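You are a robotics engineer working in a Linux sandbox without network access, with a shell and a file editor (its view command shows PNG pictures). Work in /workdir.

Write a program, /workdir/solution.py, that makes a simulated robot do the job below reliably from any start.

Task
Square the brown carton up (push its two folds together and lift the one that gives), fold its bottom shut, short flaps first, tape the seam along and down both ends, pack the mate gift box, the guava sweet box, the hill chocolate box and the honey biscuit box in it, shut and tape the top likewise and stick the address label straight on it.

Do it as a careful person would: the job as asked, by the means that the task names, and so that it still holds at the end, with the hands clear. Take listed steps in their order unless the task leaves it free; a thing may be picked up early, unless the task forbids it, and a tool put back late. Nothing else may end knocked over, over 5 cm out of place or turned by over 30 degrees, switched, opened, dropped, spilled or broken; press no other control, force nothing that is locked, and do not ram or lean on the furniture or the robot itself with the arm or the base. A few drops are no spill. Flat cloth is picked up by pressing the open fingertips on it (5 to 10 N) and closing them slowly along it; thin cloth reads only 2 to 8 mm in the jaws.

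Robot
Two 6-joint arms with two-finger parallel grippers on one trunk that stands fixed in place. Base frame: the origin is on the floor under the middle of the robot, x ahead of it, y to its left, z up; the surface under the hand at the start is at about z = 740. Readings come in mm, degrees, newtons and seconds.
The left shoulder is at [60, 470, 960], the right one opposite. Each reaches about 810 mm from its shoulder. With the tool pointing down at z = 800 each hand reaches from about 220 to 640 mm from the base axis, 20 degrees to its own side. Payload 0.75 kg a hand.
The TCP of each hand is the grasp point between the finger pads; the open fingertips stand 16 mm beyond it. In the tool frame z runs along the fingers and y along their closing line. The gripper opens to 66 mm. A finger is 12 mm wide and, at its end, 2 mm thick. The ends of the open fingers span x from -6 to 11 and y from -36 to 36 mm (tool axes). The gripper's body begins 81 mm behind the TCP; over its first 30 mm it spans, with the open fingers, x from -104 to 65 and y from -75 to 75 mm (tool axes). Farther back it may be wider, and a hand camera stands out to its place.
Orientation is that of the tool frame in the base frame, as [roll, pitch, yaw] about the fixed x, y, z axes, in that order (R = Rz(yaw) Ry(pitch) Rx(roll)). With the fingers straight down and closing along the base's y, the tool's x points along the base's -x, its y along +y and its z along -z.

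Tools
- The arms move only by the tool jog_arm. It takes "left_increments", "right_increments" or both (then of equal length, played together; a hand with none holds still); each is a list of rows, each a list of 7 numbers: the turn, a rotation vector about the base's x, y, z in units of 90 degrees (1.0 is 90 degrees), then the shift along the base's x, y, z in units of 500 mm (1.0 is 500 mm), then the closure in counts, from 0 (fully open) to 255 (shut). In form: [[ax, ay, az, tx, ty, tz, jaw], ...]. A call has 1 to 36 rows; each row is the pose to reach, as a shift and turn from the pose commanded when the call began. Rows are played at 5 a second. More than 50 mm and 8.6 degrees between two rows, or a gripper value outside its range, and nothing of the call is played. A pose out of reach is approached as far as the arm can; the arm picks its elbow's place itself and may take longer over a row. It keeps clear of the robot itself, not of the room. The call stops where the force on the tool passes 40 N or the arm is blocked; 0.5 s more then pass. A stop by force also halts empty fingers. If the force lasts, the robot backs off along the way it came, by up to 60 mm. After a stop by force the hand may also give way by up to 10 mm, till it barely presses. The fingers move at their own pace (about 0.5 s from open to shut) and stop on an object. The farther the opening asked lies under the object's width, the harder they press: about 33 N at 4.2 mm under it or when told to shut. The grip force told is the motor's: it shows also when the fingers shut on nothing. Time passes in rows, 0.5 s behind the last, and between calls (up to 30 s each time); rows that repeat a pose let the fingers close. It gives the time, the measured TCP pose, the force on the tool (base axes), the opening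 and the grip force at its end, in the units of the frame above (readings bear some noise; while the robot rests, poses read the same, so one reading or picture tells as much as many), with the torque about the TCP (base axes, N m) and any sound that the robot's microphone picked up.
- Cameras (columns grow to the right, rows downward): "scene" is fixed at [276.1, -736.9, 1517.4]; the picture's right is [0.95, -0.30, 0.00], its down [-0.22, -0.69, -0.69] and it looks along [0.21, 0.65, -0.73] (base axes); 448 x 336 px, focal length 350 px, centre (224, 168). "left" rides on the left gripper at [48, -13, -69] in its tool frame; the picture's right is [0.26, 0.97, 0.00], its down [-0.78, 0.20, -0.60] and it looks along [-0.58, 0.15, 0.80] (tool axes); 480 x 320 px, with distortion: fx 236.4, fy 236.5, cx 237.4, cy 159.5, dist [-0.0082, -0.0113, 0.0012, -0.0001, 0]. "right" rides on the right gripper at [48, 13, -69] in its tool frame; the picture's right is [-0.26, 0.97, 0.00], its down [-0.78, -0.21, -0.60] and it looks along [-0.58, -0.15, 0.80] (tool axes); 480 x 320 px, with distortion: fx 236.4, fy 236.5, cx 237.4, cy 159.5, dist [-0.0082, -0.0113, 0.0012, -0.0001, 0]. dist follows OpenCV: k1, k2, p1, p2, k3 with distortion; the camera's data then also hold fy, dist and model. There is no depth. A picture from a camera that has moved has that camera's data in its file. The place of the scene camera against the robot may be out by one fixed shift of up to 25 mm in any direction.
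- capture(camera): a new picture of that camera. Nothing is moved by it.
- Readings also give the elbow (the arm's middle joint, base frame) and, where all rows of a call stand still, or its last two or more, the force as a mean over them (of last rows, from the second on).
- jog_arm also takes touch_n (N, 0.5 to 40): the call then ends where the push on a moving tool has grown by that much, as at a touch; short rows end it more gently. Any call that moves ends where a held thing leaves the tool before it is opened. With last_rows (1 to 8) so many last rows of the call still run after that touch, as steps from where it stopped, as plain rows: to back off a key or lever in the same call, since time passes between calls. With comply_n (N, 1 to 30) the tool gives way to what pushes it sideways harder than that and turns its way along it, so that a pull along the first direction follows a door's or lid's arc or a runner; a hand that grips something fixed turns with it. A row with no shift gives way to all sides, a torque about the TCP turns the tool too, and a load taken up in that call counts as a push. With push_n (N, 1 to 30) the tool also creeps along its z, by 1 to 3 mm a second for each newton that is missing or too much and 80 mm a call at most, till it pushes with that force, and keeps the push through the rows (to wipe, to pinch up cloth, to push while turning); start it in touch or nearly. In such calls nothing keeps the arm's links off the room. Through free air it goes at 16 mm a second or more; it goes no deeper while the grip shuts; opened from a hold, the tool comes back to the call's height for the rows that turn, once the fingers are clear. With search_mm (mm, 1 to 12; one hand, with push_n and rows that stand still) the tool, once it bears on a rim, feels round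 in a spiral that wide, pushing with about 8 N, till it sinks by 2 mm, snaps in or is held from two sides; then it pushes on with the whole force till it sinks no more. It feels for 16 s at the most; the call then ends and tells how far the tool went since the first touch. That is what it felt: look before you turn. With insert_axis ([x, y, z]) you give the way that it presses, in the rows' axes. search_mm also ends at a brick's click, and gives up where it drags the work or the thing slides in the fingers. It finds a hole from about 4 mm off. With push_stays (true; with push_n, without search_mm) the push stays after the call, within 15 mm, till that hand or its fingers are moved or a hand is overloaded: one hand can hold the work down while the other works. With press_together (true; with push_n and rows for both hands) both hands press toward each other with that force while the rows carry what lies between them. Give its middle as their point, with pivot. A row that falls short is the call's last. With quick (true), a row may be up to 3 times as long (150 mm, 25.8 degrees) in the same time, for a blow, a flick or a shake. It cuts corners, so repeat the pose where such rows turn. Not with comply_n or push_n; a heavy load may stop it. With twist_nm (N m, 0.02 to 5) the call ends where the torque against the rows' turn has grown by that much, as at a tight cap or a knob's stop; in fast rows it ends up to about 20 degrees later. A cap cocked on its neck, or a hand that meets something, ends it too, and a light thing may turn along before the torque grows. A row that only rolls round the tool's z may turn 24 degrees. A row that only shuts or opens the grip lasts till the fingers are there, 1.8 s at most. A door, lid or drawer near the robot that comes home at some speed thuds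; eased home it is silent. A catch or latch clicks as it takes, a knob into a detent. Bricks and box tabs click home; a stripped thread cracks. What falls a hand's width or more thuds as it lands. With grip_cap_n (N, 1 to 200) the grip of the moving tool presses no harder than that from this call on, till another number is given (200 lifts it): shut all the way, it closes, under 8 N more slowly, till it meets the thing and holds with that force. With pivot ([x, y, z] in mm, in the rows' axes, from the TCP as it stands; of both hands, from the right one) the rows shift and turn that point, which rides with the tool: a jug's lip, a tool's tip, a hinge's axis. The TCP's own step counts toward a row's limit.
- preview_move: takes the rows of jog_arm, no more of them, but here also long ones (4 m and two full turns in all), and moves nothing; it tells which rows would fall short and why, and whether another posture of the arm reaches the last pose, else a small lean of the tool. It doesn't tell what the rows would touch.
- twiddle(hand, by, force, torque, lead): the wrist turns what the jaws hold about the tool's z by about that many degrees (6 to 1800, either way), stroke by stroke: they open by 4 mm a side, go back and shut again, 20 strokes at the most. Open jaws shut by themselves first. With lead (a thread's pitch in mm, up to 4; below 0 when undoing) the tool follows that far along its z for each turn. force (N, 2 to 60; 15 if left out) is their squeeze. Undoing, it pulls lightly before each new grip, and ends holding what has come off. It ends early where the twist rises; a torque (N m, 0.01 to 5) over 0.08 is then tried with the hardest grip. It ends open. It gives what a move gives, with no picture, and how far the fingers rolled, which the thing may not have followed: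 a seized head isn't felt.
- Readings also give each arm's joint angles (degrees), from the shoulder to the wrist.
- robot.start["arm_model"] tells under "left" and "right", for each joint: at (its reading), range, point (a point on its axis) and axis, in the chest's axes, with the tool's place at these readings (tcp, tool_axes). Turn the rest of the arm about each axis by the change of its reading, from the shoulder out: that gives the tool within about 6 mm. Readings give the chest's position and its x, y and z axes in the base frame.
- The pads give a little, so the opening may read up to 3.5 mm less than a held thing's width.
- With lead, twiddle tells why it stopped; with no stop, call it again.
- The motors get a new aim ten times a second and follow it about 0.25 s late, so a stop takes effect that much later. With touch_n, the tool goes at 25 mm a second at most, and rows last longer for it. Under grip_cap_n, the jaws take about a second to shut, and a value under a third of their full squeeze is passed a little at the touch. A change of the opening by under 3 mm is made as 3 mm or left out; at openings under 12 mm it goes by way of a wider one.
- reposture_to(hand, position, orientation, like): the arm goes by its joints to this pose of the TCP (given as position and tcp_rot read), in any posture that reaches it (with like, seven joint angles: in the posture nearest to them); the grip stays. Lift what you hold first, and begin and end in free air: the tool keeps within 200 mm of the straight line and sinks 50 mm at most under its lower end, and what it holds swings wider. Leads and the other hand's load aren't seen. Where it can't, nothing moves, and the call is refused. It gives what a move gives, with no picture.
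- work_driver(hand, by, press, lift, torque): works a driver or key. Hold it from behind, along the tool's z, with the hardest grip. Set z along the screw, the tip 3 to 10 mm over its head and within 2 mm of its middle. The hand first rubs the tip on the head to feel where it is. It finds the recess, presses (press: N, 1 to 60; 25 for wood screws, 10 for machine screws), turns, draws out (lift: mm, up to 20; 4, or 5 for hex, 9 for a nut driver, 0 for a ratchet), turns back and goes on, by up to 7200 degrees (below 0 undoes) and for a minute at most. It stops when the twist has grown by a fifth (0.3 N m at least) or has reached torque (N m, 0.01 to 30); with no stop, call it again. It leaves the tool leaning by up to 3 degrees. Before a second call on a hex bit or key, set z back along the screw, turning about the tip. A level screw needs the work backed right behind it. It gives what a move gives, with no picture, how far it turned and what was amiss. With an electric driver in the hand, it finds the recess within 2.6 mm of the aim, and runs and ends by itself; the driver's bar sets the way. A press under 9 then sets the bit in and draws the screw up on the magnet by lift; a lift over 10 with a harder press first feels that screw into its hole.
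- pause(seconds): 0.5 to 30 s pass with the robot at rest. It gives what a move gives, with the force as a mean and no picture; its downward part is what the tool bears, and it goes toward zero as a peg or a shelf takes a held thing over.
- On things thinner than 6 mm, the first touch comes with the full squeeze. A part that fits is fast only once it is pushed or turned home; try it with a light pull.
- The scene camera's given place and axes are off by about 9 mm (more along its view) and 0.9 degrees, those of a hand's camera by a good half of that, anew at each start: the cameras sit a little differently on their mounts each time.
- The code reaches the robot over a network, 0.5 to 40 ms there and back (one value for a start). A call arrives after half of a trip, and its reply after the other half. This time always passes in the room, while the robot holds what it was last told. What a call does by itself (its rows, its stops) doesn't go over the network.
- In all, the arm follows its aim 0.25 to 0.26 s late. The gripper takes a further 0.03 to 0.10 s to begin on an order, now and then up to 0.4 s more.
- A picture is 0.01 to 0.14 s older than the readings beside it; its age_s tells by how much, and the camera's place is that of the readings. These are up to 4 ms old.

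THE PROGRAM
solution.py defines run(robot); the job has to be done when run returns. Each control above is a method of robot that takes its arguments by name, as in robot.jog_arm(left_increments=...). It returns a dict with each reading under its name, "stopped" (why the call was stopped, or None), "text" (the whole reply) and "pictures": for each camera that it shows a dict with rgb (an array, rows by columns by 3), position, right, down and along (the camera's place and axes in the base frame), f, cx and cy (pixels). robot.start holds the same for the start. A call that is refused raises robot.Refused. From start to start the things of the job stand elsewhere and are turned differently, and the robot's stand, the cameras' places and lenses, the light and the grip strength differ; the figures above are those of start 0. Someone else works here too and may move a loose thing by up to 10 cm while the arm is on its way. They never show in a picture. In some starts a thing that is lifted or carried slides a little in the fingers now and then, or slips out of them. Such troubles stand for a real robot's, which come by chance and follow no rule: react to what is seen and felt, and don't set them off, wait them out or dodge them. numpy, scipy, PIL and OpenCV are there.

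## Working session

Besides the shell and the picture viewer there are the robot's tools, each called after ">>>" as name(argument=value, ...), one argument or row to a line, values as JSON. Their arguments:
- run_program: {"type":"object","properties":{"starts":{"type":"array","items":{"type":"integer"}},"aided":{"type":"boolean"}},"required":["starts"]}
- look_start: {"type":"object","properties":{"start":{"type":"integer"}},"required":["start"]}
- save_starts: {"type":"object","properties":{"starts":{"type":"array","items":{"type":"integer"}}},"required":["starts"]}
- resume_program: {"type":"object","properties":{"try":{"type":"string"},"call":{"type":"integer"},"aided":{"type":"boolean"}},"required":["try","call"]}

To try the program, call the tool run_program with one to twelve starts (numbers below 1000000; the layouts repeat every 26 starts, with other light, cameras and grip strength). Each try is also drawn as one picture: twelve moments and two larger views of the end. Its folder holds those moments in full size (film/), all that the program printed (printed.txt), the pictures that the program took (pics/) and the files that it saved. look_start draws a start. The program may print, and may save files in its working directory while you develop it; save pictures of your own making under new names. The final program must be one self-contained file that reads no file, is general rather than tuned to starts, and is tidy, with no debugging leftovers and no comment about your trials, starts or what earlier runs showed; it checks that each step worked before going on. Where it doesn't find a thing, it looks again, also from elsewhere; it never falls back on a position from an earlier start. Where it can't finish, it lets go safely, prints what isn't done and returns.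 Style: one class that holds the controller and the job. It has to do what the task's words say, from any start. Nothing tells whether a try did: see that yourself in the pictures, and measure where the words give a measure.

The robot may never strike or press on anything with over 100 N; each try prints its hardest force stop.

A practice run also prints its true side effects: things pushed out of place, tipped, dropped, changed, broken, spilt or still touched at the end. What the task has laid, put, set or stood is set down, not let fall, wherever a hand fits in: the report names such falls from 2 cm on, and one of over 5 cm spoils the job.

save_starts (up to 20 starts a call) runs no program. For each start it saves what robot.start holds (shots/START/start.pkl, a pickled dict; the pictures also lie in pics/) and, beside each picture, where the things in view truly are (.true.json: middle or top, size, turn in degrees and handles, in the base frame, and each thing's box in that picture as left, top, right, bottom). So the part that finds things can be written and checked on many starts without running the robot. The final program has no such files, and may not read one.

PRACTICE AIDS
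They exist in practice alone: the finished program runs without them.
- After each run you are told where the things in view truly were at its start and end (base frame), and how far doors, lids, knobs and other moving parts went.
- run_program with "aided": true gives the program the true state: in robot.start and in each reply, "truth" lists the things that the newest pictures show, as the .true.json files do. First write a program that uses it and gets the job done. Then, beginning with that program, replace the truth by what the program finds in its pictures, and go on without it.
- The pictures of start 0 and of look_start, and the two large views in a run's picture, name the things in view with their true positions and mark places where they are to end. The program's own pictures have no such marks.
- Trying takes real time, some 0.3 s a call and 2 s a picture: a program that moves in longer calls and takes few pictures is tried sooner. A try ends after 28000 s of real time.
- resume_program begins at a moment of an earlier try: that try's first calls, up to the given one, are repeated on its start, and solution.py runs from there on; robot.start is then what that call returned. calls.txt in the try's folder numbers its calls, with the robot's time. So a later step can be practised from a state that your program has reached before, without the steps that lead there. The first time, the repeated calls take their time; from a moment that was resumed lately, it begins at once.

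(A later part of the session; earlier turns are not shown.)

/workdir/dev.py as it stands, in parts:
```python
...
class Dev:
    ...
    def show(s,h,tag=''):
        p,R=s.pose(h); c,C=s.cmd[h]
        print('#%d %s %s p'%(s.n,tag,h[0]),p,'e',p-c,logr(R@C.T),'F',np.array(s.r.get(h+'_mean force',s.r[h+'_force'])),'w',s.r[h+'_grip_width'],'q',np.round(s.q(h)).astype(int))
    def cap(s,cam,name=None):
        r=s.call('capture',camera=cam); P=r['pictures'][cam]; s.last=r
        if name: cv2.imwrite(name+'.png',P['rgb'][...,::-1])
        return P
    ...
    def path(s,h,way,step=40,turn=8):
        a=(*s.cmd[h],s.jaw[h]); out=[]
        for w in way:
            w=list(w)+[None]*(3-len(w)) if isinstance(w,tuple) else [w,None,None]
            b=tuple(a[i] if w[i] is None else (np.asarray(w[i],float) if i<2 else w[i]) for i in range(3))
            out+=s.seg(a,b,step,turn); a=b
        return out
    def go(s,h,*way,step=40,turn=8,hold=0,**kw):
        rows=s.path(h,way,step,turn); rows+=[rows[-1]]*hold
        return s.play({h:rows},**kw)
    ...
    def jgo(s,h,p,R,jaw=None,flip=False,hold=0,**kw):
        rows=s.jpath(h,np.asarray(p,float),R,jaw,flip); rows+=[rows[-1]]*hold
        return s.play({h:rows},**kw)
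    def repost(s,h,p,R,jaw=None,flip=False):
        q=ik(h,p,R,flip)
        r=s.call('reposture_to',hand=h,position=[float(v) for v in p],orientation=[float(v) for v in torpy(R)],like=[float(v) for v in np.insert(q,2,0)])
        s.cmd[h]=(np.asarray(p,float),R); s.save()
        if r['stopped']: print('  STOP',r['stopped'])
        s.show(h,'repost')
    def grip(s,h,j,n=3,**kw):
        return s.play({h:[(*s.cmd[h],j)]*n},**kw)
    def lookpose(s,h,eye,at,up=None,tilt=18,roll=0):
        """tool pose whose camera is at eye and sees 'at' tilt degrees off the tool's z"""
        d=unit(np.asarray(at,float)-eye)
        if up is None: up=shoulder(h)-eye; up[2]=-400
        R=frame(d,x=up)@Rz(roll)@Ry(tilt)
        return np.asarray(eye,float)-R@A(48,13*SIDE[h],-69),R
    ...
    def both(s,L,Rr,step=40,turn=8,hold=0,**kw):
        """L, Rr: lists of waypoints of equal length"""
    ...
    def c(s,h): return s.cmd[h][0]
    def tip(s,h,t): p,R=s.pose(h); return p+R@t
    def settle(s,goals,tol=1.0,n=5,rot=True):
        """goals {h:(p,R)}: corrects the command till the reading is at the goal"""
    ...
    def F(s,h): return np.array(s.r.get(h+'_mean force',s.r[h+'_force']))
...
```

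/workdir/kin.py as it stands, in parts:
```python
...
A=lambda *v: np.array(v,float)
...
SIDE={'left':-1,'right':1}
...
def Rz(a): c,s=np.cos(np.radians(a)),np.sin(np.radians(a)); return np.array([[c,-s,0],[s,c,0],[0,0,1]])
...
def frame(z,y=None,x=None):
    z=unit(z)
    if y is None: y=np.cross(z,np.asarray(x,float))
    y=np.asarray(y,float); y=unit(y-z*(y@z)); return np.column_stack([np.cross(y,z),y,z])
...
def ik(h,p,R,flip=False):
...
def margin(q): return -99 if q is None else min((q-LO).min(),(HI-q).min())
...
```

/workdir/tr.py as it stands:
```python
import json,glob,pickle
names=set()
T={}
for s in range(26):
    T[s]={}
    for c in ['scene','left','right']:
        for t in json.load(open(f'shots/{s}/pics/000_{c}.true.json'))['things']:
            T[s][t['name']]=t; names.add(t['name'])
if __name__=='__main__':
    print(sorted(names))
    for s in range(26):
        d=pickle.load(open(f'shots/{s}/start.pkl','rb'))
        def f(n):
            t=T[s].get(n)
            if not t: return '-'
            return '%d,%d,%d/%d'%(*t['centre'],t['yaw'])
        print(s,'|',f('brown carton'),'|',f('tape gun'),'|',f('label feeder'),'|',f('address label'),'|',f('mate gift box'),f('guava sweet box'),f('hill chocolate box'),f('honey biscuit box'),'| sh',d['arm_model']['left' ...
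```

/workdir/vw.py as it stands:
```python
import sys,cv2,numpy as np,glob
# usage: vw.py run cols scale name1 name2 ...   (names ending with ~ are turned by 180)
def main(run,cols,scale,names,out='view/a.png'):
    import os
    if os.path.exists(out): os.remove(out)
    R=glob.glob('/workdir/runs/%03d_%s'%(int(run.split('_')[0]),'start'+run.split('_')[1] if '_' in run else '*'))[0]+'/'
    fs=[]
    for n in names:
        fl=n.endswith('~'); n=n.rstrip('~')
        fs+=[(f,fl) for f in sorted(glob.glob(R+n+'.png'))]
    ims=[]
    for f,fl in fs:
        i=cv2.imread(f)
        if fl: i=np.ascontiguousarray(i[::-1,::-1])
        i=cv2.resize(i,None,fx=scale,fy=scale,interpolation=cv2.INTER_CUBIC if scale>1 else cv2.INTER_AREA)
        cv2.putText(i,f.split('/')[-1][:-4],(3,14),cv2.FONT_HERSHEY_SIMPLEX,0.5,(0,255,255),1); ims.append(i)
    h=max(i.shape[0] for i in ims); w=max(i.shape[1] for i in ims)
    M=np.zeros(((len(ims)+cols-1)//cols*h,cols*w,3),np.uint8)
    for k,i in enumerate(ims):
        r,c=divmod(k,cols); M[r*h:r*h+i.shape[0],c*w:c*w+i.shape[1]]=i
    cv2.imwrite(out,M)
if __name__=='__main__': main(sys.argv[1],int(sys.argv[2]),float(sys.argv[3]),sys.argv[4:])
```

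>>> resume_program(
  try="061_start13",
  call=192,
  aided=true,
)

```text
start 13: the program ran to its end; ended at 293 s after 24 calls; force stops 0; side effects: parcel mate is still touched; picture: runs/062_start13/film.png
truly, at the start (base frame, mm): brown carton middle [417.0, -67.0, 742.0], turned -90.0 degrees; mate gift box middle [360.0, 134.0, 760.0], turned 50.0 degrees; brown carton inside top [372.0, -67.0, 828.0], turned -90.0 degrees; guava sweet box middle [309.0, 264.0, 757.0], turned -138.0 degrees; hill chocolate box middle [490.0, 172.0, 753.0], turned -16.0 degrees; honey biscuit box middle [434.0, 314.0, 760.0], turned -30.0 degrees; address label middle [613.0, 115.0, 815.0], turned -76.0 degrees; brown carton left bottom flap middle [327.0, -31.0, 749.0], turned to 0.0 degrees (shut 90.0, open 0.0); brown carton front bottom flap middle [323.0, -66.0, 742.0], turned to 0.0 degrees (shut 90.0, open 0.0); brown carton left wall middle [417.0, -32.0, 749.0], turned to 2.0 degrees (shut 90.0, open 0.0); brown carton left top flap middle [507.0, -32.0, 749.0], turned to 0.0 degrees (shut 90.0, open 0.0); brown carton back bottom flap middle [322.0, -236.0, 752.0], turned to 0.0 degrees (shut 90.0, open 0.0); brown carton front top flap middle [510.0, -68.0, 742.0], turned to 0.0 degrees (shut 90.0, open 0.0); brown carton back wall middle [416.0, -237.0, 752.0], turned to 178.0 degrees (shut 90.0, open 0.0); brown carton back top flap middle [509.0, -237.0, 752.0], turned to 0.0 degrees (shut 90.0, open 0.0); label feeder middle [638.0, 121.0, 777.0], turned -76.0 degrees
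truly, at the end (base frame, mm): brown carton middle [373.0, -148.0, 792.0], turned 174.0 degrees; mate gift box middle [345.0, 152.0, 760.0], turned 46.0 degrees; guava sweet box middle [309.0, 264.0, 757.0], turned -138.0 degrees; hill chocolate box middle [490.0, 172.0, 753.0], turned -16.0 degrees; honey biscuit box middle [434.0, 314.0, 760.0], turned -30.0 degrees; address label middle [613.0, 115.0, 815.0], turned -76.0 degrees; brown carton back wall middle [395.0, 25.0, 792.0], turned to 89.1 degrees (shut 90.0, open 0.0); brown carton back top flap middle [395.0, 24.0, 886.0], turned to 1.1 degrees (shut 90.0, open 0.0); brown carton front top flap middle [373.0, -147.0, 886.0], turned to 0.9 degrees (shut 90.0, open 0.0); brown carton back bottom flap middle [391.0, -18.0, 742.0], turned to 90.2 degrees (shut 90.0, open 0.0); brown carton front bottom flap middle [378.0, -105.0, 742.0], turned to 90.2 degrees (shut 90.0, open 0.0); brown carton right wall middle [263.0, -48.0, 792.0], turned to 90.9 degrees (shut 90.0, open 0.0); brown carton right top flap middle [263.0, -48.0, 882.0], turned to -0.0 degrees (shut 90.0, open 0.0); brown carton left wall middle [505.0, -75.0, 792.0], turned to 90.9 degrees (shut 90.0, open 0.0); brown carton left top flap middle [505.0, -75.0, 882.0], turned to 0.9 degrees (shut 90.0, open 0.0); label feeder middle [638.0, 121.0, 777.0], turned -76.0 degrees
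truly, parts that move: brown carton left bottom flap turns from 90 (shut) to 0 (open) degrees: 0 at the start, 0 to 90 on the way, 90 at the end; brown carton front bottom flap turns from 90 (shut) to 0 (open) degrees: 0 at the start, 0 to 90.3 on the way, 90.2 at the end; brown carton left wall turns from 90 (shut) to 0 (open) degrees: 2 at the start, 2 to 91.1 on the way, 90.9 at the end; brown carton left top flap turns from 90 (shut) to 0 (open) degrees: 0 at the start, -0.1 to 1.4 on the way, 0.9 at the end; brown carton back bottom flap turns from 90 (shut) to 0 (open) degrees: 0 at the start, 0 to 90.3 on the way, 90.2 at the end; brown carton front top flap turns from 90 (shut) to 0 (open) degrees: 0 at the start, 0 to 0.9 on the way, 0.9 at the end; brown carton back wall turns from 90 (shut) to 0 (open) degrees: 178 at the start, 89 to 178 on the way, 89.1 at the end; brown carton back top flap turns from 90 (shut) to 0 (open) degrees: 0 at the start, -3.7 to 1.1 on the way, 1.1 at the end
 rbf 93
#203  l p [407.9  53.6 938.4] e [ 25.3  26.9 -11.6] [1.4 1.7 3.9] F [-4.  18.6  3.2] w 65.8 q [ 32  35 105 114  70  -7]
#203  r p [ 381.1 -167.   941.6] e [ 13.7 -20.3  -8.4] [-0.6  1.9 -3.5] F [ -5.2 -17.4   2.7] w 65.8 q [ 20  23 130 115  77 -19]
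#204 -45 back [404.0, 25.0, 920.0] None None bbf 90 btf 0 bw 89 fbf 90 rbf 93 rtf 0 rw 91
#205  l p [410.2  54.2 936.8] e [ 27.6  27.5 -13.2] [1.4 1.9 4.2] F [-3.2 19.7  1.1] w 65.5 q [ 32  35 105 114  70 -52]
#205  r p [ 382.  -167.4  942.1] e [ 14.6 -20.7  -7.9] [-0.6  1.9 -3.5] F [ -4.2 -18.1   1.4] w 65.8 q [ 20  23 129 115  77 -64]
#206 -90 back [412.0, 26.0, 931.0] None None bbf 90 btf 0 bw 89 fbf 90 rbf 91 rtf 0 rw 91
#207  l p [411.   55.1 935.6] e [ 28.4  28.4 -14.4] [1.7 2.1 4.2] F [-0.3 18.6 -0.1] w 65.5 q [ 31  35 105 113  70 -97]
#207  r p [ 380.9 -167.2  941.8] e [ 13.5 -20.5  -8.2] [-0.7  1.6 -3.1] F [ -3.9 -19.1   1.7] w 66.0 q [  20   23  129  115   77 -109]
#208 -135 front [398.0, -145.0, 944.0] 178.0 89 bbf 90 btf 0 bw 89 fbf 90 ftf 0 ltf 1 rtf 0 rw 91
#209  l p [410.7  56.5 923.8] e [ 28.1  30.2 -29.5] [2.9 2.7 4.3] F [ 5.2 13.3 -6.2] w 65.8 q [  32   31  104  101   58 -131]
#209  r p [ 373.3 -161.   937.7] e [  5.9 -14.7 -15.6] [-1.3  1.9 -1.6] F [ -0.6 -12.8  -3.2] w 66.0 q [  22   17  128  105   63 -144]
#210 -180 front [383.0, -140.0, 946.0] 176.0 95 bbf 90 btf 0 bw 89 fbf 90 ftf 0 lw 91 rbf 90 rtf 0 rw 91
#211  l p [401.8  53.  821.1] e [ 19.3  27.5 -14.9] [1.9 1.  3.1] F [-3.  16.7  3.9] w 66.0 q [  34   42  102  101   52 -140]
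#211  r p [ 372.7 -164.4  825.5] e [  5.2 -18.9 -10.5] [-1.6  1.  -2.2] F [ -5.1 -15.2   3.3] w 65.8 q [  23   31  127  109   57 -157]
#212 -180 front [375.0, -145.0, 793.0] 174.0 90 bbf 90 btf 1 bw 89 fbf 90 ftf 1 ltf 1 lw 91 rtf -0 rw 91
#213  l p [401.   52.6 806.3] e [ 18.5  27.1 -11.7] [2.  1.  2.9] F [-4.7 19.4  9.6] w 66.0 q [  34   44  102  102   53 -142]
#213  r p [ 371.5 -164.9  806. ] e [  4.  -19.4 -12. ] [-2.1  1.2 -2. ] F [ -4.6 -15.7   3.9] w 65.8 q [  23   35  126  110   58 -160]
#214 -180 front [374.0, -146.0, 792.0] 174.0 90 bbf 90 btf 1 bw 89 fbf 90 ftf 1 ltf 1 lw 91 rtf -0 rw 91
#215  l p [381.   69.3 808.9] e [-5.7 -4.  -9.1] [ 0.6  1.2 -0.4] F [ 4.5 -4.5  0.2] w 66.0 q [  33   42  106  101   57 -145]
#215  r p [ 359.5 -193.1  807.4] e [ -3.8   0.2 -10.6] [-0.8  1.4 -0.1] F [ 3.4  2.4 -6.2] w 65.8 q [  18   34  130  106   62 -162]
#216 free front [373.0, -148.0, 792.0] 174.0 90 bbf 90 btf 1 bw 89 fbf 90 ftf 1 ltf 1 lw 91 rtf -0 rw 91
```

```bash
cd /workdir; head -12 runs/062_start13/printed.txt | cut -c1-200; python3 vw.py 62 4 0.9 'a*' b0
```

```text
#193 start back [378.0, 42.0, 876.0] None None bbf 90 btf 0 bw 89 fbf 90 ltf -0 rbf 93 rtf 0
[389.  -43.8 850. ] [-0.1  1.   0. ]
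#195 repost l p [370.2 118.1 912.4] e [-2.3 -0.8 -4.4] [ 0.6 -0.2 -0.5] F [ 0.9 -1.6  1.7] w 66.0 q [ 30  18 122 100  48  44]
#196 repost r p [ 401.4 -209.5  909.3] e [-4.1 -3.1 -7.5] [-1.2  1.3 -0.2] F [-5.  -1.1  1.9] w 50.8 q [ 13  22 116  76  67  49]
#197  l p [373.   95.4 848.2] e [-2.6  6.3 -8.6] [1.  1.2 0.5] F [-4.1  3.8  2.8] w 66.0 q [ 34  29 119 110  48  34]
#197  r p [ 398.4 -180.1  850.2] e [-4.  -3.5 -6.6] [-0.7  1.3 -0.1] F [-3.9 -1.4  2.9] w 65.8 q [ 17  31 115  84  63  39]
#198 near back [378.0, 42.0, 876.0] None None bbf 90 btf 0 bw 89 fbf 90 lbf 90 lw 91 rbf 93 rtf 0
#199  l p [390.2  67.  837.1] e [  9.8  25.7 -19.7] [2.7 1.1 2.2] F [-7.9 21.4  2.4] w 66.0 q [ 37  33 113 112  43  37]
#199  r p [ 409.4 -156.7  844.3] e [ 11.8 -27.9 -12.5] [-1.9  0.4 -2.2] F [ -4.4 -19.1   2.6] w 65.8 q [ 21  33 112  87  59  41]
#200 sq back [382.0, 38.0, 876.0] None None bbf 90 btf 0 bw 89 fbf 90 lbf 90 lw 91 rbf 93 rtf 0 rw 91
#201  l p [402.   53.3 917.4] e [ 19.4  27.  -35.9] [3.6 2.1 3.3] F [-0.1 16.6 -8.5] w 66.0 q [ 33  31 105 101  58  48]
#201  r p [ 384.1 -168.3  941.2] e [ 16.7 -22.  -12.1] [-1.3  1.2 -3.3] F [  3.4 -15.9  -0.9] w 65.5 q [ 20  16 128 106  63  36]
```

View /workdir/view/a.png

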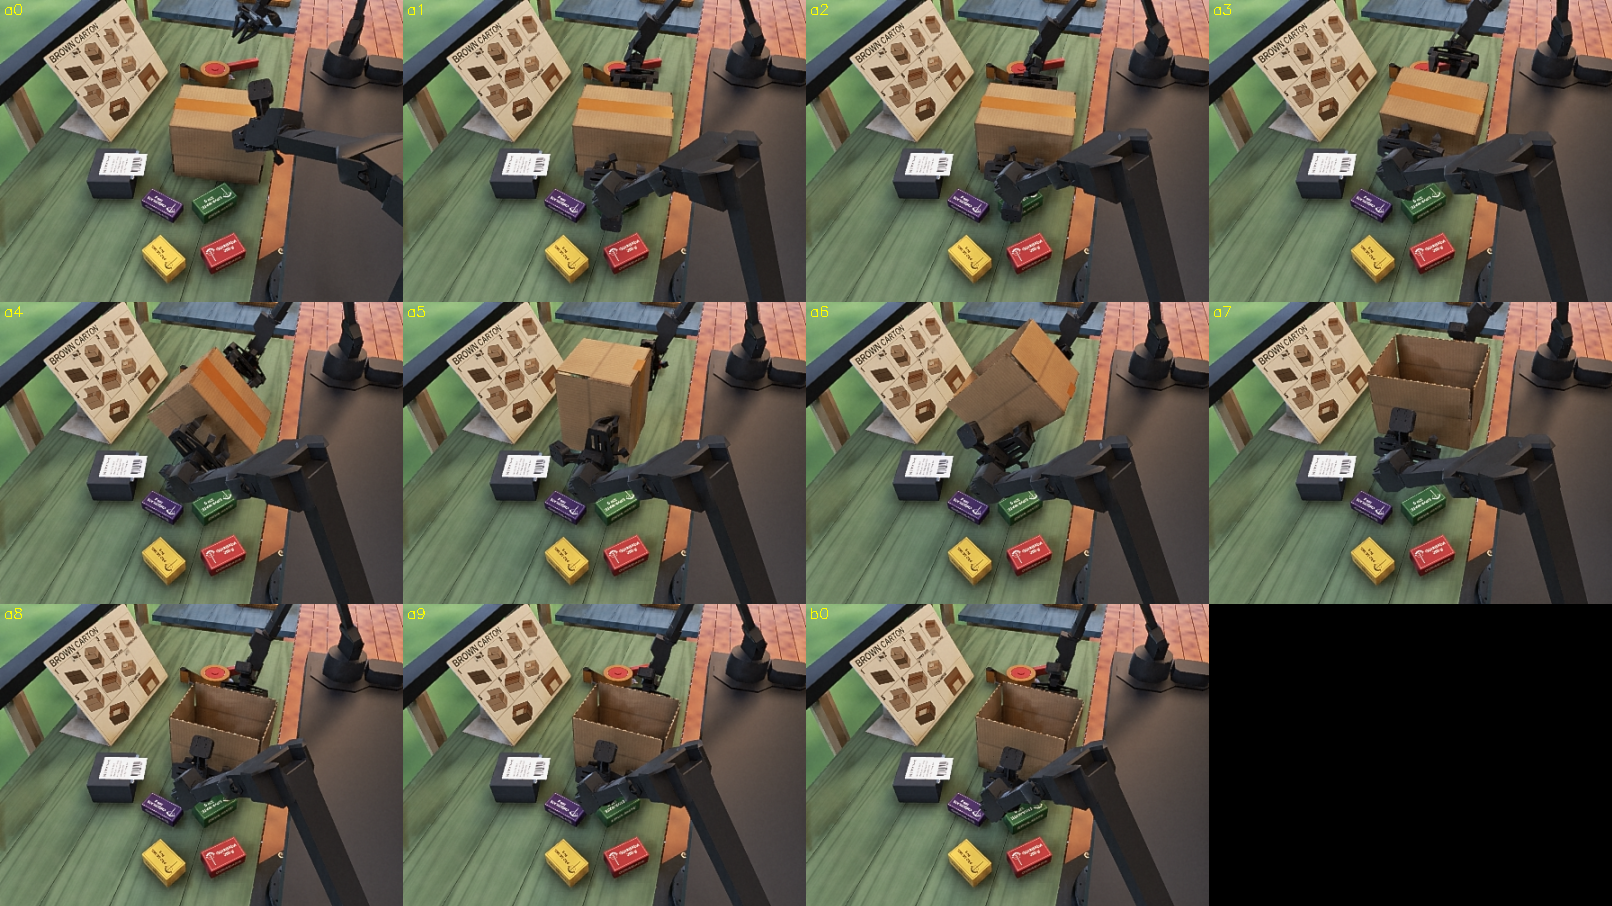

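```bash
cd /workdir; cat > solution.py <<'E'
import sys; sys.path.insert(0,'/workdir')
from dev import *
def run(robot):
    d=Dev(robot,(62,216)); d.lax=1
    h='left'
    d.both(*[[d.c(h)+A(0,-SIDE[h]*30,150)] for h in SIDE],quiet=True)
    L=A(613,115,815)
    d.repost(h,*d.lookpose(h,A(480,200,920),L)); d.cap(h,'a0')
    d.jgo(h,*d.lookpose(h,A(540,270,850),L+A(-30,0,0)),quiet=True); d.cap(h,'a1')
    d.jgo(h,*d.lookpose(h,A(560,150,960),L+A(-10,0,0)),quiet=True); d.cap(h,'a2')
    print(d.truth['address label'],d.truth['label feeder'])
E
python3 dry.py 13 62 216
```

```text
  UNREACHABLE left [608.6 130.2 893. ] None
calls 5 time 8 pics 2Traceback (most recent call last):
  File "/workdir/dry.py", line 52, in <module>
    with contextlib.redirect_stdout(buf): runpy.run_path('/workdir/solution.py')['run'](m)
                                          ~~~~~~~~~~~~~~~~~~~~~~~~~~~~~~~~~~~~~~~~~~~~~^^^
  File "/workdir/solution.py", line 10, in run
    d.jgo(h,*d.lookpose(h,A(560,150,960),L+A(-10,0,0)),quiet=True); d.cap(h,'a2')
    ~~~~~^^^^^^^^^^^^^^^^^^^^^^^^^^^^^^^^^^^^^^^^^^^^^^^^^^^^^^^^^
  File "/workdir/dev.py", line 96, in jgo
    rows=s.jpath(h,np.asarray(p,float),R,jaw,flip); rows+=[rows[-1]]*hold
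  File "/workdir/dev.py", line 92, in jpath
    P=[fk(h,q0+(q1-q0)*k/n) for k in range(0,n+1)]
                ~~^~~
TypeError: unsupported operand type(s) for -: 'NoneType' and 'float'
```

>>> resume_program(
  try="062_start13",
  call=216,
  aided=true,
)

```text
start 13: the program crashed; ended at 299 s after 5 calls; force stops 0; side effects: none; picture: runs/063_start13/film.png
truly, at the start (base frame, mm): brown carton middle [417.0, -67.0, 742.0], turned -90.0 degrees; mate gift box middle [360.0, 134.0, 760.0], turned 50.0 degrees; brown carton inside top [372.0, -67.0, 828.0], turned -90.0 degrees; guava sweet box middle [309.0, 264.0, 757.0], turned -138.0 degrees; hill chocolate box middle [490.0, 172.0, 753.0], turned -16.0 degrees; honey biscuit box middle [434.0, 314.0, 760.0], turned -30.0 degrees; address label middle [613.0, 115.0, 815.0], turned -76.0 degrees; brown carton left bottom flap middle [327.0, -31.0, 749.0], turned to 0.0 degrees (shut 90.0, open 0.0); brown carton front bottom flap middle [323.0, -66.0, 742.0], turned to 0.0 degrees (shut 90.0, open 0.0); brown carton left wall middle [417.0, -32.0, 749.0], turned to 2.0 degrees (shut 90.0, open 0.0); brown carton left top flap middle [507.0, -32.0, 749.0], turned to 0.0 degrees (shut 90.0, open 0.0); brown carton back bottom flap middle [322.0, -236.0, 752.0], turned to 0.0 degrees (shut 90.0, open 0.0); brown carton front top flap middle [510.0, -68.0, 742.0], turned to 0.0 degrees (shut 90.0, open 0.0); brown carton back wall middle [416.0, -237.0, 752.0], turned to 178.0 degrees (shut 90.0, open 0.0); brown carton back top flap middle [509.0, -237.0, 752.0], turned to 0.0 degrees (shut 90.0, open 0.0); label feeder middle [638.0, 121.0, 777.0], turned -76.0 degrees
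truly, at the end (base frame, mm): brown carton middle [373.0, -148.0, 792.0], turned 174.0 degrees; mate gift box middle [345.0, 153.0, 760.0], turned 47.0 degrees; guava sweet box middle [309.0, 264.0, 757.0], turned -138.0 degrees; hill chocolate box middle [490.0, 172.0, 753.0], turned -16.0 degrees; honey biscuit box middle [434.0, 314.0, 760.0], turned -30.0 degrees; address label middle [613.0, 115.0, 815.0], turned -76.0 degrees; brown carton front top flap middle [373.0, -147.0, 886.0], turned to 0.9 degrees (shut 90.0, open 0.0); label feeder middle [638.0, 121.0, 777.0], turned -76.0 degrees; brown carton right top flap middle [263.0, -48.0, 882.0], turned to -0.0 degrees (shut 90.0, open 0.0); brown carton left top flap middle [505.0, -75.0, 882.0], turned to 0.9 degrees (shut 90.0, open 0.0); brown carton back wall middle [395.0, 25.0, 792.0], turned to 89.1 degrees (shut 90.0, open 0.0); brown carton back top flap middle [395.0, 24.0, 886.0], turned to 1.1 degrees (shut 90.0, open 0.0); brown carton right wall middle [263.0, -48.0, 792.0], turned to 90.9 degrees (shut 90.0, open 0.0); brown carton left wall middle [505.0, -75.0, 792.0], turned to 90.9 degrees (shut 90.0, open 0.0); brown carton right bottom flap middle [306.0, -53.0, 746.0], turned to 89.9 degrees (shut 90.0, open 0.0); red tape gun middle [471.0, -457.0, 769.0], turned 34.0 degrees
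truly, parts that move: brown carton left bottom flap turns from 90 (shut) to 0 (open) degrees: 0 at the start, 0 to 90 on the way, 89.9 at the end; brown carton front bottom flap turns from 90 (shut) to 0 (open) degrees: 0 at the start, 0 to 90.2 on the way, 90.2 at the end; brown carton left wall turns from 90 (shut) to 0 (open) degrees: 2 at the start, 2 to 91 on the way, 90.9 at the end; brown carton left top flap turns from 90 (shut) to 0 (open) degrees: 0 at the start, -0.1 to 1.4 on the way, 0.9 at the end; brown carton back bottom flap turns from 90 (shut) to 0 (open) degrees: 0 at the start, 0 to 90.3 on the way, 90.2 at the end; brown carton front top flap turns from 90 (shut) to 0 (open) degrees: 0 at the start, 0 to 0.9 on the way, 0.9 at the end; brown carton back wall turns from 90 (shut) to 0 (open) degrees: 178 at the start, 89 to 178 on the way, 89.1 at the end; brown carton back top flap turns from 90 (shut) to 0 (open) degrees: 0 at the start, 0 to 1.1 on the way, 1.1 at the end
#218 repost l p [550.9 174.  883.9] e [ -3.9   6.4 -11.8] [0.9 1.3 0.1] F [-3.9  4.6  0.3] w 66.0 q [31 28 92  2 23 -4]
  UNREACHABLE left [608.6 130.2 893. ] None
Traceback (most recent call last):
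  File "solution.py", line 10, in run
    d.jgo(h,*d.lookpose(h,A(560,150,960),L+A(-10,0,0)),quiet=True); d.cap(h,'a2')
    ~~~~~^^^^^^^^^^^^^^^^^^^^^^^^^^^^^^^^^^^^^^^^^^^^^^^^^^^^^^^^^
  File "/workdir/dev.py", line 96, in jgo
    rows=s.jpath(h,np.asarray(p,float),R,jaw,flip); rows+=[rows[-1]]*hold
  File "/workdir/dev.py", line 92, in jpath
    P=[fk(h,q0+(q1-q0)*k/n) for k in range(0,n+1)]
                ~~^~~
TypeError: unsupported operand type(s) for -: 'NoneType' and 'float'
```

```bash
cd /workdir; python3 vw.py 63 2 1.7 'a0~' 'a1~' 'a2~'
```

```text
(no output)
```

View /workdir/view/a.png

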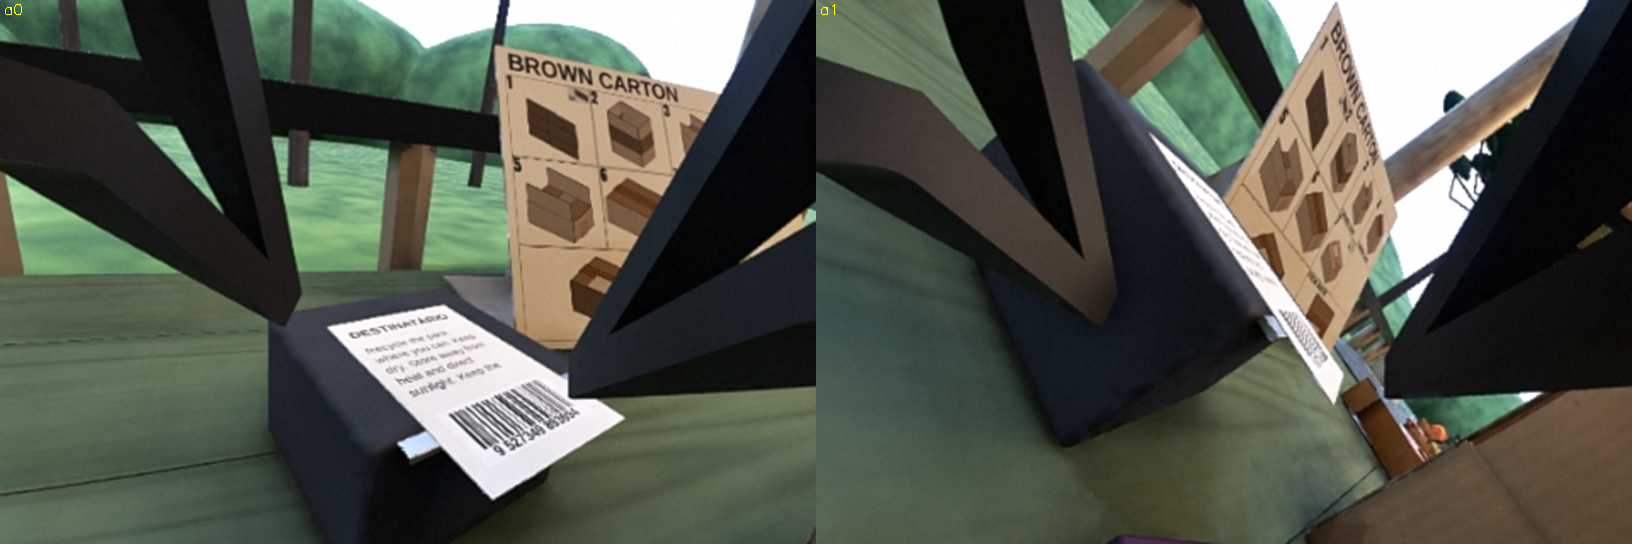

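```bash
cd /workdir; cat > solution.py <<'E'
import sys; sys.path.insert(0,'/workdir')
from dev import *
def run(robot):
    d=Dev(robot,(61,192)); d.lax=1
    h='left'
    L=A(613,115,815)
    def lab(L,yaw,tau=20,back=0,dz=0,j=255,off=50):
        f=Rz(yaw)@X; g=np.cross(Z,f); a=Rz(yaw-off)@X; t=np.radians(tau)
        R=frame(a*np.cos(t)-Z*np.sin(t),x=np.cross(a,Z))
        return L-45*f+18*g+Z*dz-a*back-R@A(0,0,16),R,j
    def st(t):
        d.cap(h,t); d.show(h,t); print('    ',d.truth.get('address label'))
    d.go(h,d.c(h)+A(0,60,60),quiet=True)
    d.repost(h,*lab(L,14,back=60,dz=40)[:2]); d.go(h,lab(L,14,back=45,j=130),quiet=True); d.settle({h:lab(L,14,back=45)[:2]},n=2); st('a0')
    d.go(h,d.c(h)+Rz(-36)@X*45,step=10,quiet=True); d.settle({h:lab(L,14)[:2]},n=1); st('a1')
    d.grip(h,255,n=4,quiet=True); st('a2')
    f=Rz(14)@X; c0=d.c(h)
    for k,(b,z) in enumerate(((10,20),(20,50),(40,90),(80,160))):
        d.go(h,c0-f*b+Z*z,step=8,hold=1,quiet=True); st('b%d'%k); d.cap('scene','c%d'%k)
E
python3 dry.py 13 61 192
```

```text
DRY: reposture out of reach left [ 34.  30.   0. 120. 176.  40. -88.]
DRY: out of reach in call 3 left [516. 157. 820.] [ 34.  38. 115. 177.  44. -89.]
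DRY: out of reach in call 5 left [553. 130. 820.] [ 34.  43. 104. 177.  37. -88.]
DRY: out of reach in call 7 left [553. 130. 820.] [ 34.  43. 104. 177.  37. -88.]
DRY: out of reach in call 9 left [543. 128. 840.] [ 35.  39. 107. 178.  36. -89.]
DRY: out of reach in call 12 left [533. 126. 870.] [ 36.  33. 109. 180.  33. -90.]
DRY: out of reach in call 15 left [514. 121. 910.] [ 38.  26. 112. 185.  28. -93.]
DRY: out of reach in call 18 left [475. 111. 980.] [  43.   14.  115.  201.   20. -107.]
calls 20 time 16 pics 11
```

```bash
cd /workdir; python3 - <<'E'
s=open('dev.py').read()
s=s.replace("""    def repost(s,h,p,R,jaw=None,flip=False):
        q=ik(h,p,R,flip)""","""    def repost(s,h,p,R,jaw=None,flip=None):
        if flip is None: flip=margin(ik(h,p,R,True))>margin(ik(h,p,R))+10
        q=ik(h,p,R,flip)""")
open('dev.py','w').write(s)
E
sed -i 's/dz=40)\[:2\])/dz=40)[:2],flip=True)/' solution.py; python3 dry.py 13 61 192
```

```text
calls 20 time 16 pics 11
```

>>> resume_program(
  try="061_start13",
  call=192,
  aided=true,
)

```text
start 13: the program ran to its end; ended at 283 s after 23 calls; force stops 0; side effects: parcel label is still touched; picture: runs/064_start13/film.png
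truly, at the start (base frame, mm): brown carton middle [417.0, -67.0, 742.0], turned -90.0 degrees; mate gift box middle [360.0, 134.0, 760.0], turned 50.0 degrees; brown carton inside top [372.0, -67.0, 828.0], turned -90.0 degrees; guava sweet box middle [309.0, 264.0, 757.0], turned -138.0 degrees; hill chocolate box middle [490.0, 172.0, 753.0], turned -16.0 degrees; honey biscuit box middle [434.0, 314.0, 760.0], turned -30.0 degrees; address label middle [613.0, 115.0, 815.0], turned -76.0 degrees; brown carton left bottom flap middle [327.0, -31.0, 749.0], turned to 0.0 degrees (shut 90.0, open 0.0); brown carton front bottom flap middle [323.0, -66.0, 742.0], turned to 0.0 degrees (shut 90.0, open 0.0); brown carton left wall middle [417.0, -32.0, 749.0], turned to 2.0 degrees (shut 90.0, open 0.0); brown carton left top flap middle [507.0, -32.0, 749.0], turned to 0.0 degrees (shut 90.0, open 0.0); brown carton back bottom flap middle [322.0, -236.0, 752.0], turned to 0.0 degrees (shut 90.0, open 0.0); brown carton front top flap middle [510.0, -68.0, 742.0], turned to 0.0 degrees (shut 90.0, open 0.0); brown carton back wall middle [416.0, -237.0, 752.0], turned to 178.0 degrees (shut 90.0, open 0.0); brown carton back top flap middle [509.0, -237.0, 752.0], turned to 0.0 degrees (shut 90.0, open 0.0); label feeder middle [638.0, 121.0, 777.0], turned -76.0 degrees
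truly, at the end (base frame, mm): mate gift box middle [360.0, 134.0, 760.0], turned 50.0 degrees; brown carton inside top [391.0, -44.0, 921.0], turned 6.0 degrees; guava sweet box middle [309.0, 264.0, 757.0], turned -138.0 degrees; hill chocolate box middle [490.0, 172.0, 753.0], turned -16.0 degrees; honey biscuit box middle [434.0, 314.0, 760.0], turned -30.0 degrees; address label middle [534.0, 104.0, 944.0], turned -74.0 degrees; brown carton back bottom flap middle [383.0, 0.0, 927.0], turned to 90.3 degrees (shut 90.0, open 0.0); brown carton right bottom flap middle [467.0, -36.0, 921.0], turned to 93.1 degrees (shut 90.0, open 0.0); brown carton back wall middle [378.0, 42.0, 876.0], turned to 89.0 degrees (shut 90.0, open 0.0); red tape gun middle [471.0, -457.0, 769.0], turned 34.0 degrees; brown carton right wall middle [510.0, -31.0, 876.0], turned to 91.0 degrees (shut 90.0, open 0.0); brown carton front bottom flap middle [395.0, -87.0, 927.0], turned to 90.2 degrees (shut 90.0, open 0.0); brown carton back top flap middle [378.0, 42.0, 783.0], turned to 0.3 degrees (shut 90.0, open 0.0); brown carton left bottom flap middle [311.0, -51.0, 923.0], turned to 90.0 degrees (shut 90.0, open 0.0); label feeder middle [638.0, 121.0, 777.0], turned -76.0 degrees; brown carton front top flap middle [400.0, -129.0, 783.0], turned to 0.7 degrees (shut 90.0, open 0.0)
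truly, parts that move: brown carton left bottom flap turns from 90 (shut) to 0 (open) degrees: 0 at the start, 0 to 90 on the way, 90 at the end; brown carton front bottom flap turns from 90 (shut) to 0 (open) degrees: 0 at the start, 0 to 90.2 on the way, 90.2 at the end; brown carton left wall turns from 90 (shut) to 0 (open) degrees: 2 at the start, 2 to 91 on the way, 91 at the end; brown carton left top flap turns from 90 (shut) to 0 (open) degrees: 0 at the start, -0.1 to 0 on the way, -0.1 at the end; brown carton back bottom flap turns from 90 (shut) to 0 (open) degrees: 0 at the start, 0 to 90.3 on the way, 90.3 at the end; brown carton front top flap turns from 90 (shut) to 0 (open) degrees: 0 at the start, 0 to 0.7 on the way, 0.7 at the end; brown carton back wall turns from 90 (shut) to 0 (open) degrees: 178 at the start, 89 to 178 on the way, 89 at the end; brown carton back top flap turns from 90 (shut) to 0 (open) degrees: 0 at the start, 0 to 0.3 on the way, 0.3 at the end
#194 repost l p [501.8 164.7 855.4] e [-2.5 -1.  -5.1] [ 0.7  0.3 -0.1] F [ 0.7 -1.4  2.1] w 66.0 q [ 34  31 120  -3 -40  91]
#198 a0 l p [516.5 157.  816.8] e [ -8.2   2.4 -20.9] [ 1.4  2.2 -0.1] F [-1.7 -0.3 -4.4] w 32.0 q [ 34  39 115  -3 -44  91]
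     {'name': 'address label', 'centre': [613.0, 115.0, 815.0], 'size': [76.0, 114.0, 0.0], 'yaw': -76.0, 'tilt': 0, 'foot_top_z': [814.0, 816.0]}
#201 a1 l p [554.5 130.9 822.1] e [-3.7  3.5 -9.7] [ 0.8  0.9 -0.1] F [-2.5  1.6  2.9] w 32.0 q [ 34  43 104  -3 -37  92]
     {'name': 'address label', 'centre': [613.0, 115.0, 815.0], 'size': [76.0, 114.0, 0.0], 'yaw': -76.0, 'tilt': 0, 'foot_top_z': [814.0, 816.0]}
#203 a2 l p [556.  130.2 824.8] e [-2.2  2.8 -7. ] [0.3 0.7 0.3] F [-3.7  3.1  4.4] w 1.6 q [ 34  43 104  -3 -38  92]
     {'name': 'address label', 'centre': [614.0, 114.0, 821.0], 'size': [76.0, 114.0, 0.0], 'yaw': -75.0, 'tilt': 15, 'foot_top_z': [810.0, 832.0]}
#205 b0 l p [548.3 130.6 834.4] e [ -0.2   5.7 -17.4] [0.8 1.5 0.7] F [ 5.7 -2.5 -3.8] w 0.0 q [ 35  40 106  -1 -36  91]
     {'name': 'address label', 'centre': [607.0, 117.0, 824.0], 'size': [76.0, 114.0, 0.0], 'yaw': -75.0, 'tilt': 17, 'foot_top_z': [815.0, 834.0]}
#208 b1 l p [538.2 127.6 861. ] e [ -0.6   5.1 -20.8] [1.  1.9 0.6] F [ 5.5 -2.3 -4.8] w 0.0 q [ 36  35 108   0 -33  90]
     {'name': 'address label', 'centre': [595.0, 118.0, 838.0], 'size': [76.0, 114.0, 0.0], 'yaw': -75.0, 'tilt': 23, 'foot_top_z': [815.0, 861.0]}
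#211 b2 l p [519.8 121.7 903. ] e [  0.4   4.  -18.8] [1.  1.7 0.5] F [ 6.1 -2.7 -5.4] w 0.0 q [ 38  28 111   5 -29  87]
     {'name': 'address label', 'centre': [572.0, 114.0, 871.0], 'size': [76.0, 114.0, 0.0], 'yaw': -74.0, 'tilt': 32, 'foot_top_z': [838.0, 904.0]}
#214 b3 l p [481.4 109.9 974.9] e [  0.9   1.9 -16.9] [1.  1.6 0.5] F [ 5.6 -3.6 -4. ] w 0.0 q [ 43  15 114  21 -20  73]
     {'name': 'address label', 'centre': [534.0, 104.0, 944.0], 'size': [76.0, 114.0, 0.0], 'yaw': -74.0, 'tilt': 32, 'foot_top_z': [911.0, 977.0]}
```

```bash
cd /workdir; python3 vw.py 64 4 0.85 'a*' 'b*' 'c*'
```

```text
(no output)
```

View /workdir/view/a.png

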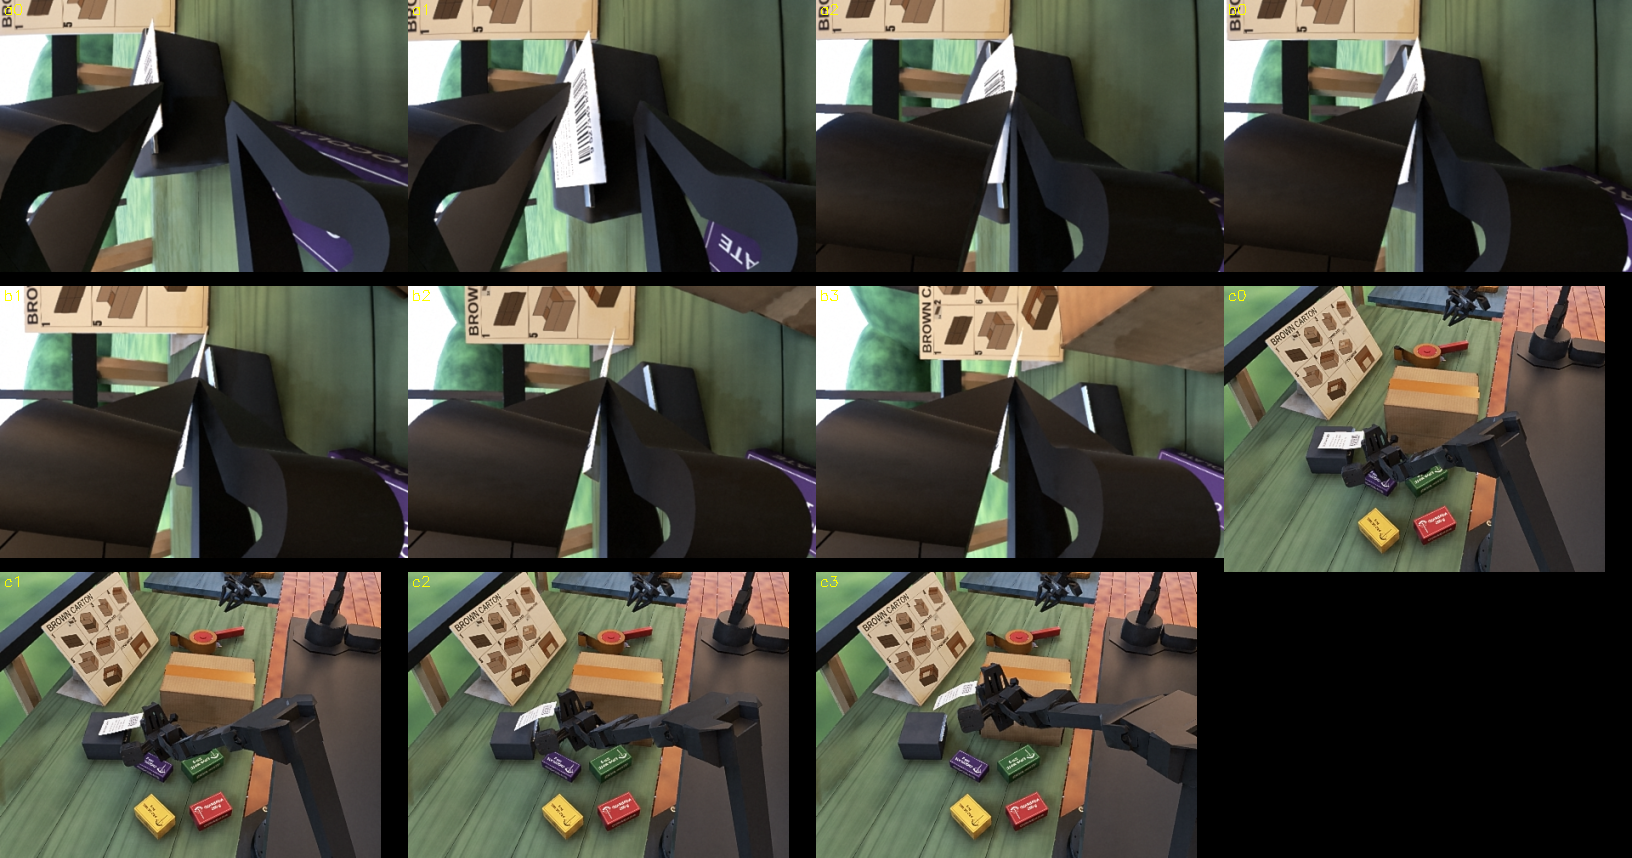

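```bash
cd /workdir; cat > solution.py <<'E'
import sys; sys.path.insert(0,'/workdir')
from dev import *
def run(robot):
    d=Dev(robot,(64,215)); d.lax=1
    h='left'
    c,n=A(389,-44,929),Rz(96)@X; l=np.cross(Z,n); B=np.array([l,n,Z])
    def lab(L,yaw,tau=20,back=0,dz=0,j=255,off=50):
        f=Rz(yaw)@X; g=np.cross(Z,f); a=Rz(yaw-off)@X; t=np.radians(tau)
        R=frame(a*np.cos(t)-Z*np.sin(t),x=np.cross(a,Z))
        return L-45*f+18*g+Z*dz-a*back-R@A(0,0,16),R,j
    def st(t):
        d.cap('scene',t); d.cap('right','r'+t); t_=d.truth.get('address label'); print('#%d'%d.n,t,B@(d.tip(h,A(0,0,16))-c),d.F(h),B@(A(*t_['centre'])-c),t_['yaw'],t_['tilt'],t_['foot_top_z'],'R',B@(d.tip('right',A(0,0,16))-c),d.F('right'))
    def rub(s,z,j=80):
        R=frame(-Z+n*0.55,y=n); R=frame(-Z+n*0.55,x=-Z); return c+l*s+n*36+Z*z-R@A(0,0,16),R,j
    L=c+n*40
    d.go('right',d.c('right')+Z*200,quiet=True); d.jgo('right',*rub(-30,110),quiet=True)
    d.go(h,d.c(h)+Z*50,lab(L-l*12,4,dz=85),quiet=True); st('a0')
    d.go(h,lab(L-l*10,4,dz=45),step=8,quiet=True); st('a1')
    d.go(h,lab(L,4,dz=14),step=6,quiet=True); st('a2')
    d.go('right',rub(-20,20),quiet=True); d.go('right',rub(-20,-8),step=6,hold=2,quiet=True); st('a3')
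    d.go('right',rub(-45,-8),rub(15,-8),step=8,quiet=True); st('a4')
    d.grip(h,200,quiet=True); st('a5')
    d.go(h,lab(L,4,dz=14,back=40,j=200),step=6,quiet=True); st('a6')
    d.go(h,lab(L,4,dz=60,back=100,j=200),step=20,quiet=True)
    d.go('right',rub(55,-8),step=8,quiet=True); d.go('right',rub(55,100),quiet=True); st('a7')
E
python3 dry.py 13 64 215
```

```text
calls 29 time 26 pics 16
```

>>> resume_program(
  try="064_start13",
  call=215,
  aided=true,
)

```text
start 13: the program ran to its end; ended at 310 s after 29 calls; force stops 0; side effects: none; picture: runs/065_start13/film.png
truly, at the start (base frame, mm): brown carton middle [417.0, -67.0, 742.0], turned -90.0 degrees; mate gift box middle [360.0, 134.0, 760.0], turned 50.0 degrees; brown carton inside top [372.0, -67.0, 828.0], turned -90.0 degrees; guava sweet box middle [309.0, 264.0, 757.0], turned -138.0 degrees; hill chocolate box middle [490.0, 172.0, 753.0], turned -16.0 degrees; honey biscuit box middle [434.0, 314.0, 760.0], turned -30.0 degrees; address label middle [613.0, 115.0, 815.0], turned -76.0 degrees; brown carton left bottom flap middle [327.0, -31.0, 749.0], turned to 0.0 degrees (shut 90.0, open 0.0); brown carton front bottom flap middle [323.0, -66.0, 742.0], turned to 0.0 degrees (shut 90.0, open 0.0); brown carton left wall middle [417.0, -32.0, 749.0], turned to 2.0 degrees (shut 90.0, open 0.0); brown carton left top flap middle [507.0, -32.0, 749.0], turned to 0.0 degrees (shut 90.0, open 0.0); brown carton back bottom flap middle [322.0, -236.0, 752.0], turned to 0.0 degrees (shut 90.0, open 0.0); brown carton front top flap middle [510.0, -68.0, 742.0], turned to 0.0 degrees (shut 90.0, open 0.0); brown carton back wall middle [416.0, -237.0, 752.0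], turned to 178.0 degrees (shut 90.0, open 0.0); brown carton back top flap middle [509.0, -237.0, 752.0], turned to 0.0 degrees (shut 90.0, open 0.0); label feeder middle [638.0, 121.0, 777.0], turned -76.0 degrees
truly, at the end (base frame, mm): mate gift box middle [360.0, 134.0, 760.0], turned 50.0 degrees; brown carton inside top [332.0, -52.0, 921.0], turned 2.0 degrees; guava sweet box middle [309.0, 264.0, 757.0], turned -138.0 degrees; hill chocolate box middle [490.0, 172.0, 753.0], turned -16.0 degrees; honey biscuit box middle [434.0, 314.0, 760.0], turned -30.0 degrees; address label middle [331.0, -5.0, 929.0], turned -87.0 degrees; brown carton back bottom flap middle [328.0, -9.0, 927.0], turned to 90.3 degrees (shut 90.0, open 0.0); brown carton front bottom flap middle [334.0, -96.0, 927.0], turned to 90.2 degrees (shut 90.0, open 0.0); brown carton left bottom flap middle [252.0, -54.0, 923.0], turned to 90.0 degrees (shut 90.0, open 0.0); brown carton right bottom flap middle [410.0, -51.0, 921.0], turned to 93.0 degrees (shut 90.0, open 0.0); brown carton back wall middle [326.0, 34.0, 876.0], turned to 89.0 degrees (shut 90.0, open 0.0); brown carton left wall middle [209.0, -56.0, 876.0], turned to 91.0 degrees (shut 90.0, open 0.0); brown carton right wall middle [453.0, -48.0, 876.0], turned to 91.0 degrees (shut 90.0, open 0.0); brown carton back top flap middle [326.0, 34.0, 783.0], turned to 0.7 degrees (shut 90.0, open 0.0); brown carton left top flap middle [209.0, -56.0, 787.0], turned to -0.1 degrees (shut 90.0, open 0.0); brown carton right top flap middle [453.0, -49.0, 787.0], turned to 0.1 degrees (shut 90.0, open 0.0)
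truly, parts that move: brown carton left bottom flap turns from 90 (shut) to 0 (open) degrees: 0 at the start, 0 to 90 on the way, 90 at the end; brown carton front bottom flap turns from 90 (shut) to 0 (open) degrees: 0 at the start, 0 to 90.2 on the way, 90.2 at the end; brown carton left wall turns from 90 (shut) to 0 (open) degrees: 2 at the start, 2 to 91 on the way, 91 at the end; brown carton left top flap turns from 90 (shut) to 0 (open) degrees: 0 at the start, -0.1 to 0 on the way, -0.1 at the end; brown carton back bottom flap turns from 90 (shut) to 0 (open) degrees: 0 at the start, 0 to 90.3 on the way, 90.3 at the end; brown carton front top flap turns from 90 (shut) to 0 (open) degrees: 0 at the start, 0 to 0 on the way, 0 at the end; brown carton back wall turns from 90 (shut) to 0 (open) degrees: 178 at the start, 89 to 178 on the way, 89 at the end; brown carton back top flap turns from 90 (shut) to 0 (open) degrees: 0 at the start, 0 to 6.4 on the way, 0.7 at the end
#220 a0 [32.1 59.8 72.9] [ 2.8 -6.1 -1.4] [-7.3 50.5 50. ] -85.0 34 [945.0, 1013.0] R [-29.8  34.9 104.7] [-5.8 -7.8 -2.1]
#223 a1 [32.4 61.7 39.4] [ 0.5 -0.3  2.8] [-10.2  49.2  24. ] -85.0 25 [929.0, 978.0] R [-29.9  35.  104.8] [-5.9 -5.6 -2.4]
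#226 a2 [40.6 61.1 10.8] [1.8 0.2 4.2] [-2.7 45.  10. ] -85.0 17 [929.0, 949.0] R [-30.   35.1 104.8] [-5.5 -5.1 -2.1]
#230 a3 [40.9 61.3 10.1] [-0.8  1.9  4.5] [-2.8 46.  10. ] -84.0 18 [929.0, 949.0] R [-24.4  35.2   5.3] [ 2.2 -0.8 14.1]
#233 a4 [48.1 58.1  9.4] [ 0.5 -1.7  1.9] [ 4.7 41.7  9. ] -84.0 18 [928.0, 948.0] R [-6.7 28.3  6.2] [ 9.9  3.9 10.3]
#236 a5 [47.4 58.  11.1] [-1.4 -0.1  4.4] [ 5.5 43.8  5. ] -85.0 9 [928.0, 940.0] R [-5.8 28.6  5.8] [ 9.2  3.6 11.8]
#239 a6 [64.2 91.9  8.7] [ 3.8 -5.1  1.1] [ 8.  48.1  5. ] -88.0 8 [928.0, 939.0] R [ 0.  33.5  5.5] [ 5.7  3.9 11.1]
#244 a7 [104.  139.5  50.5] [ 2.6 -4.6 -3.4] [53.6 44.8  0. ] -87.0 0 [929.0, 929.0] R [53.6 34.1 82.7] [ 0.   0.5 -2.5]
```

```bash
cd /workdir; python3 vw.py 65 4 0.85 'a*' 'ra*~'
```

```text
(no output)
```

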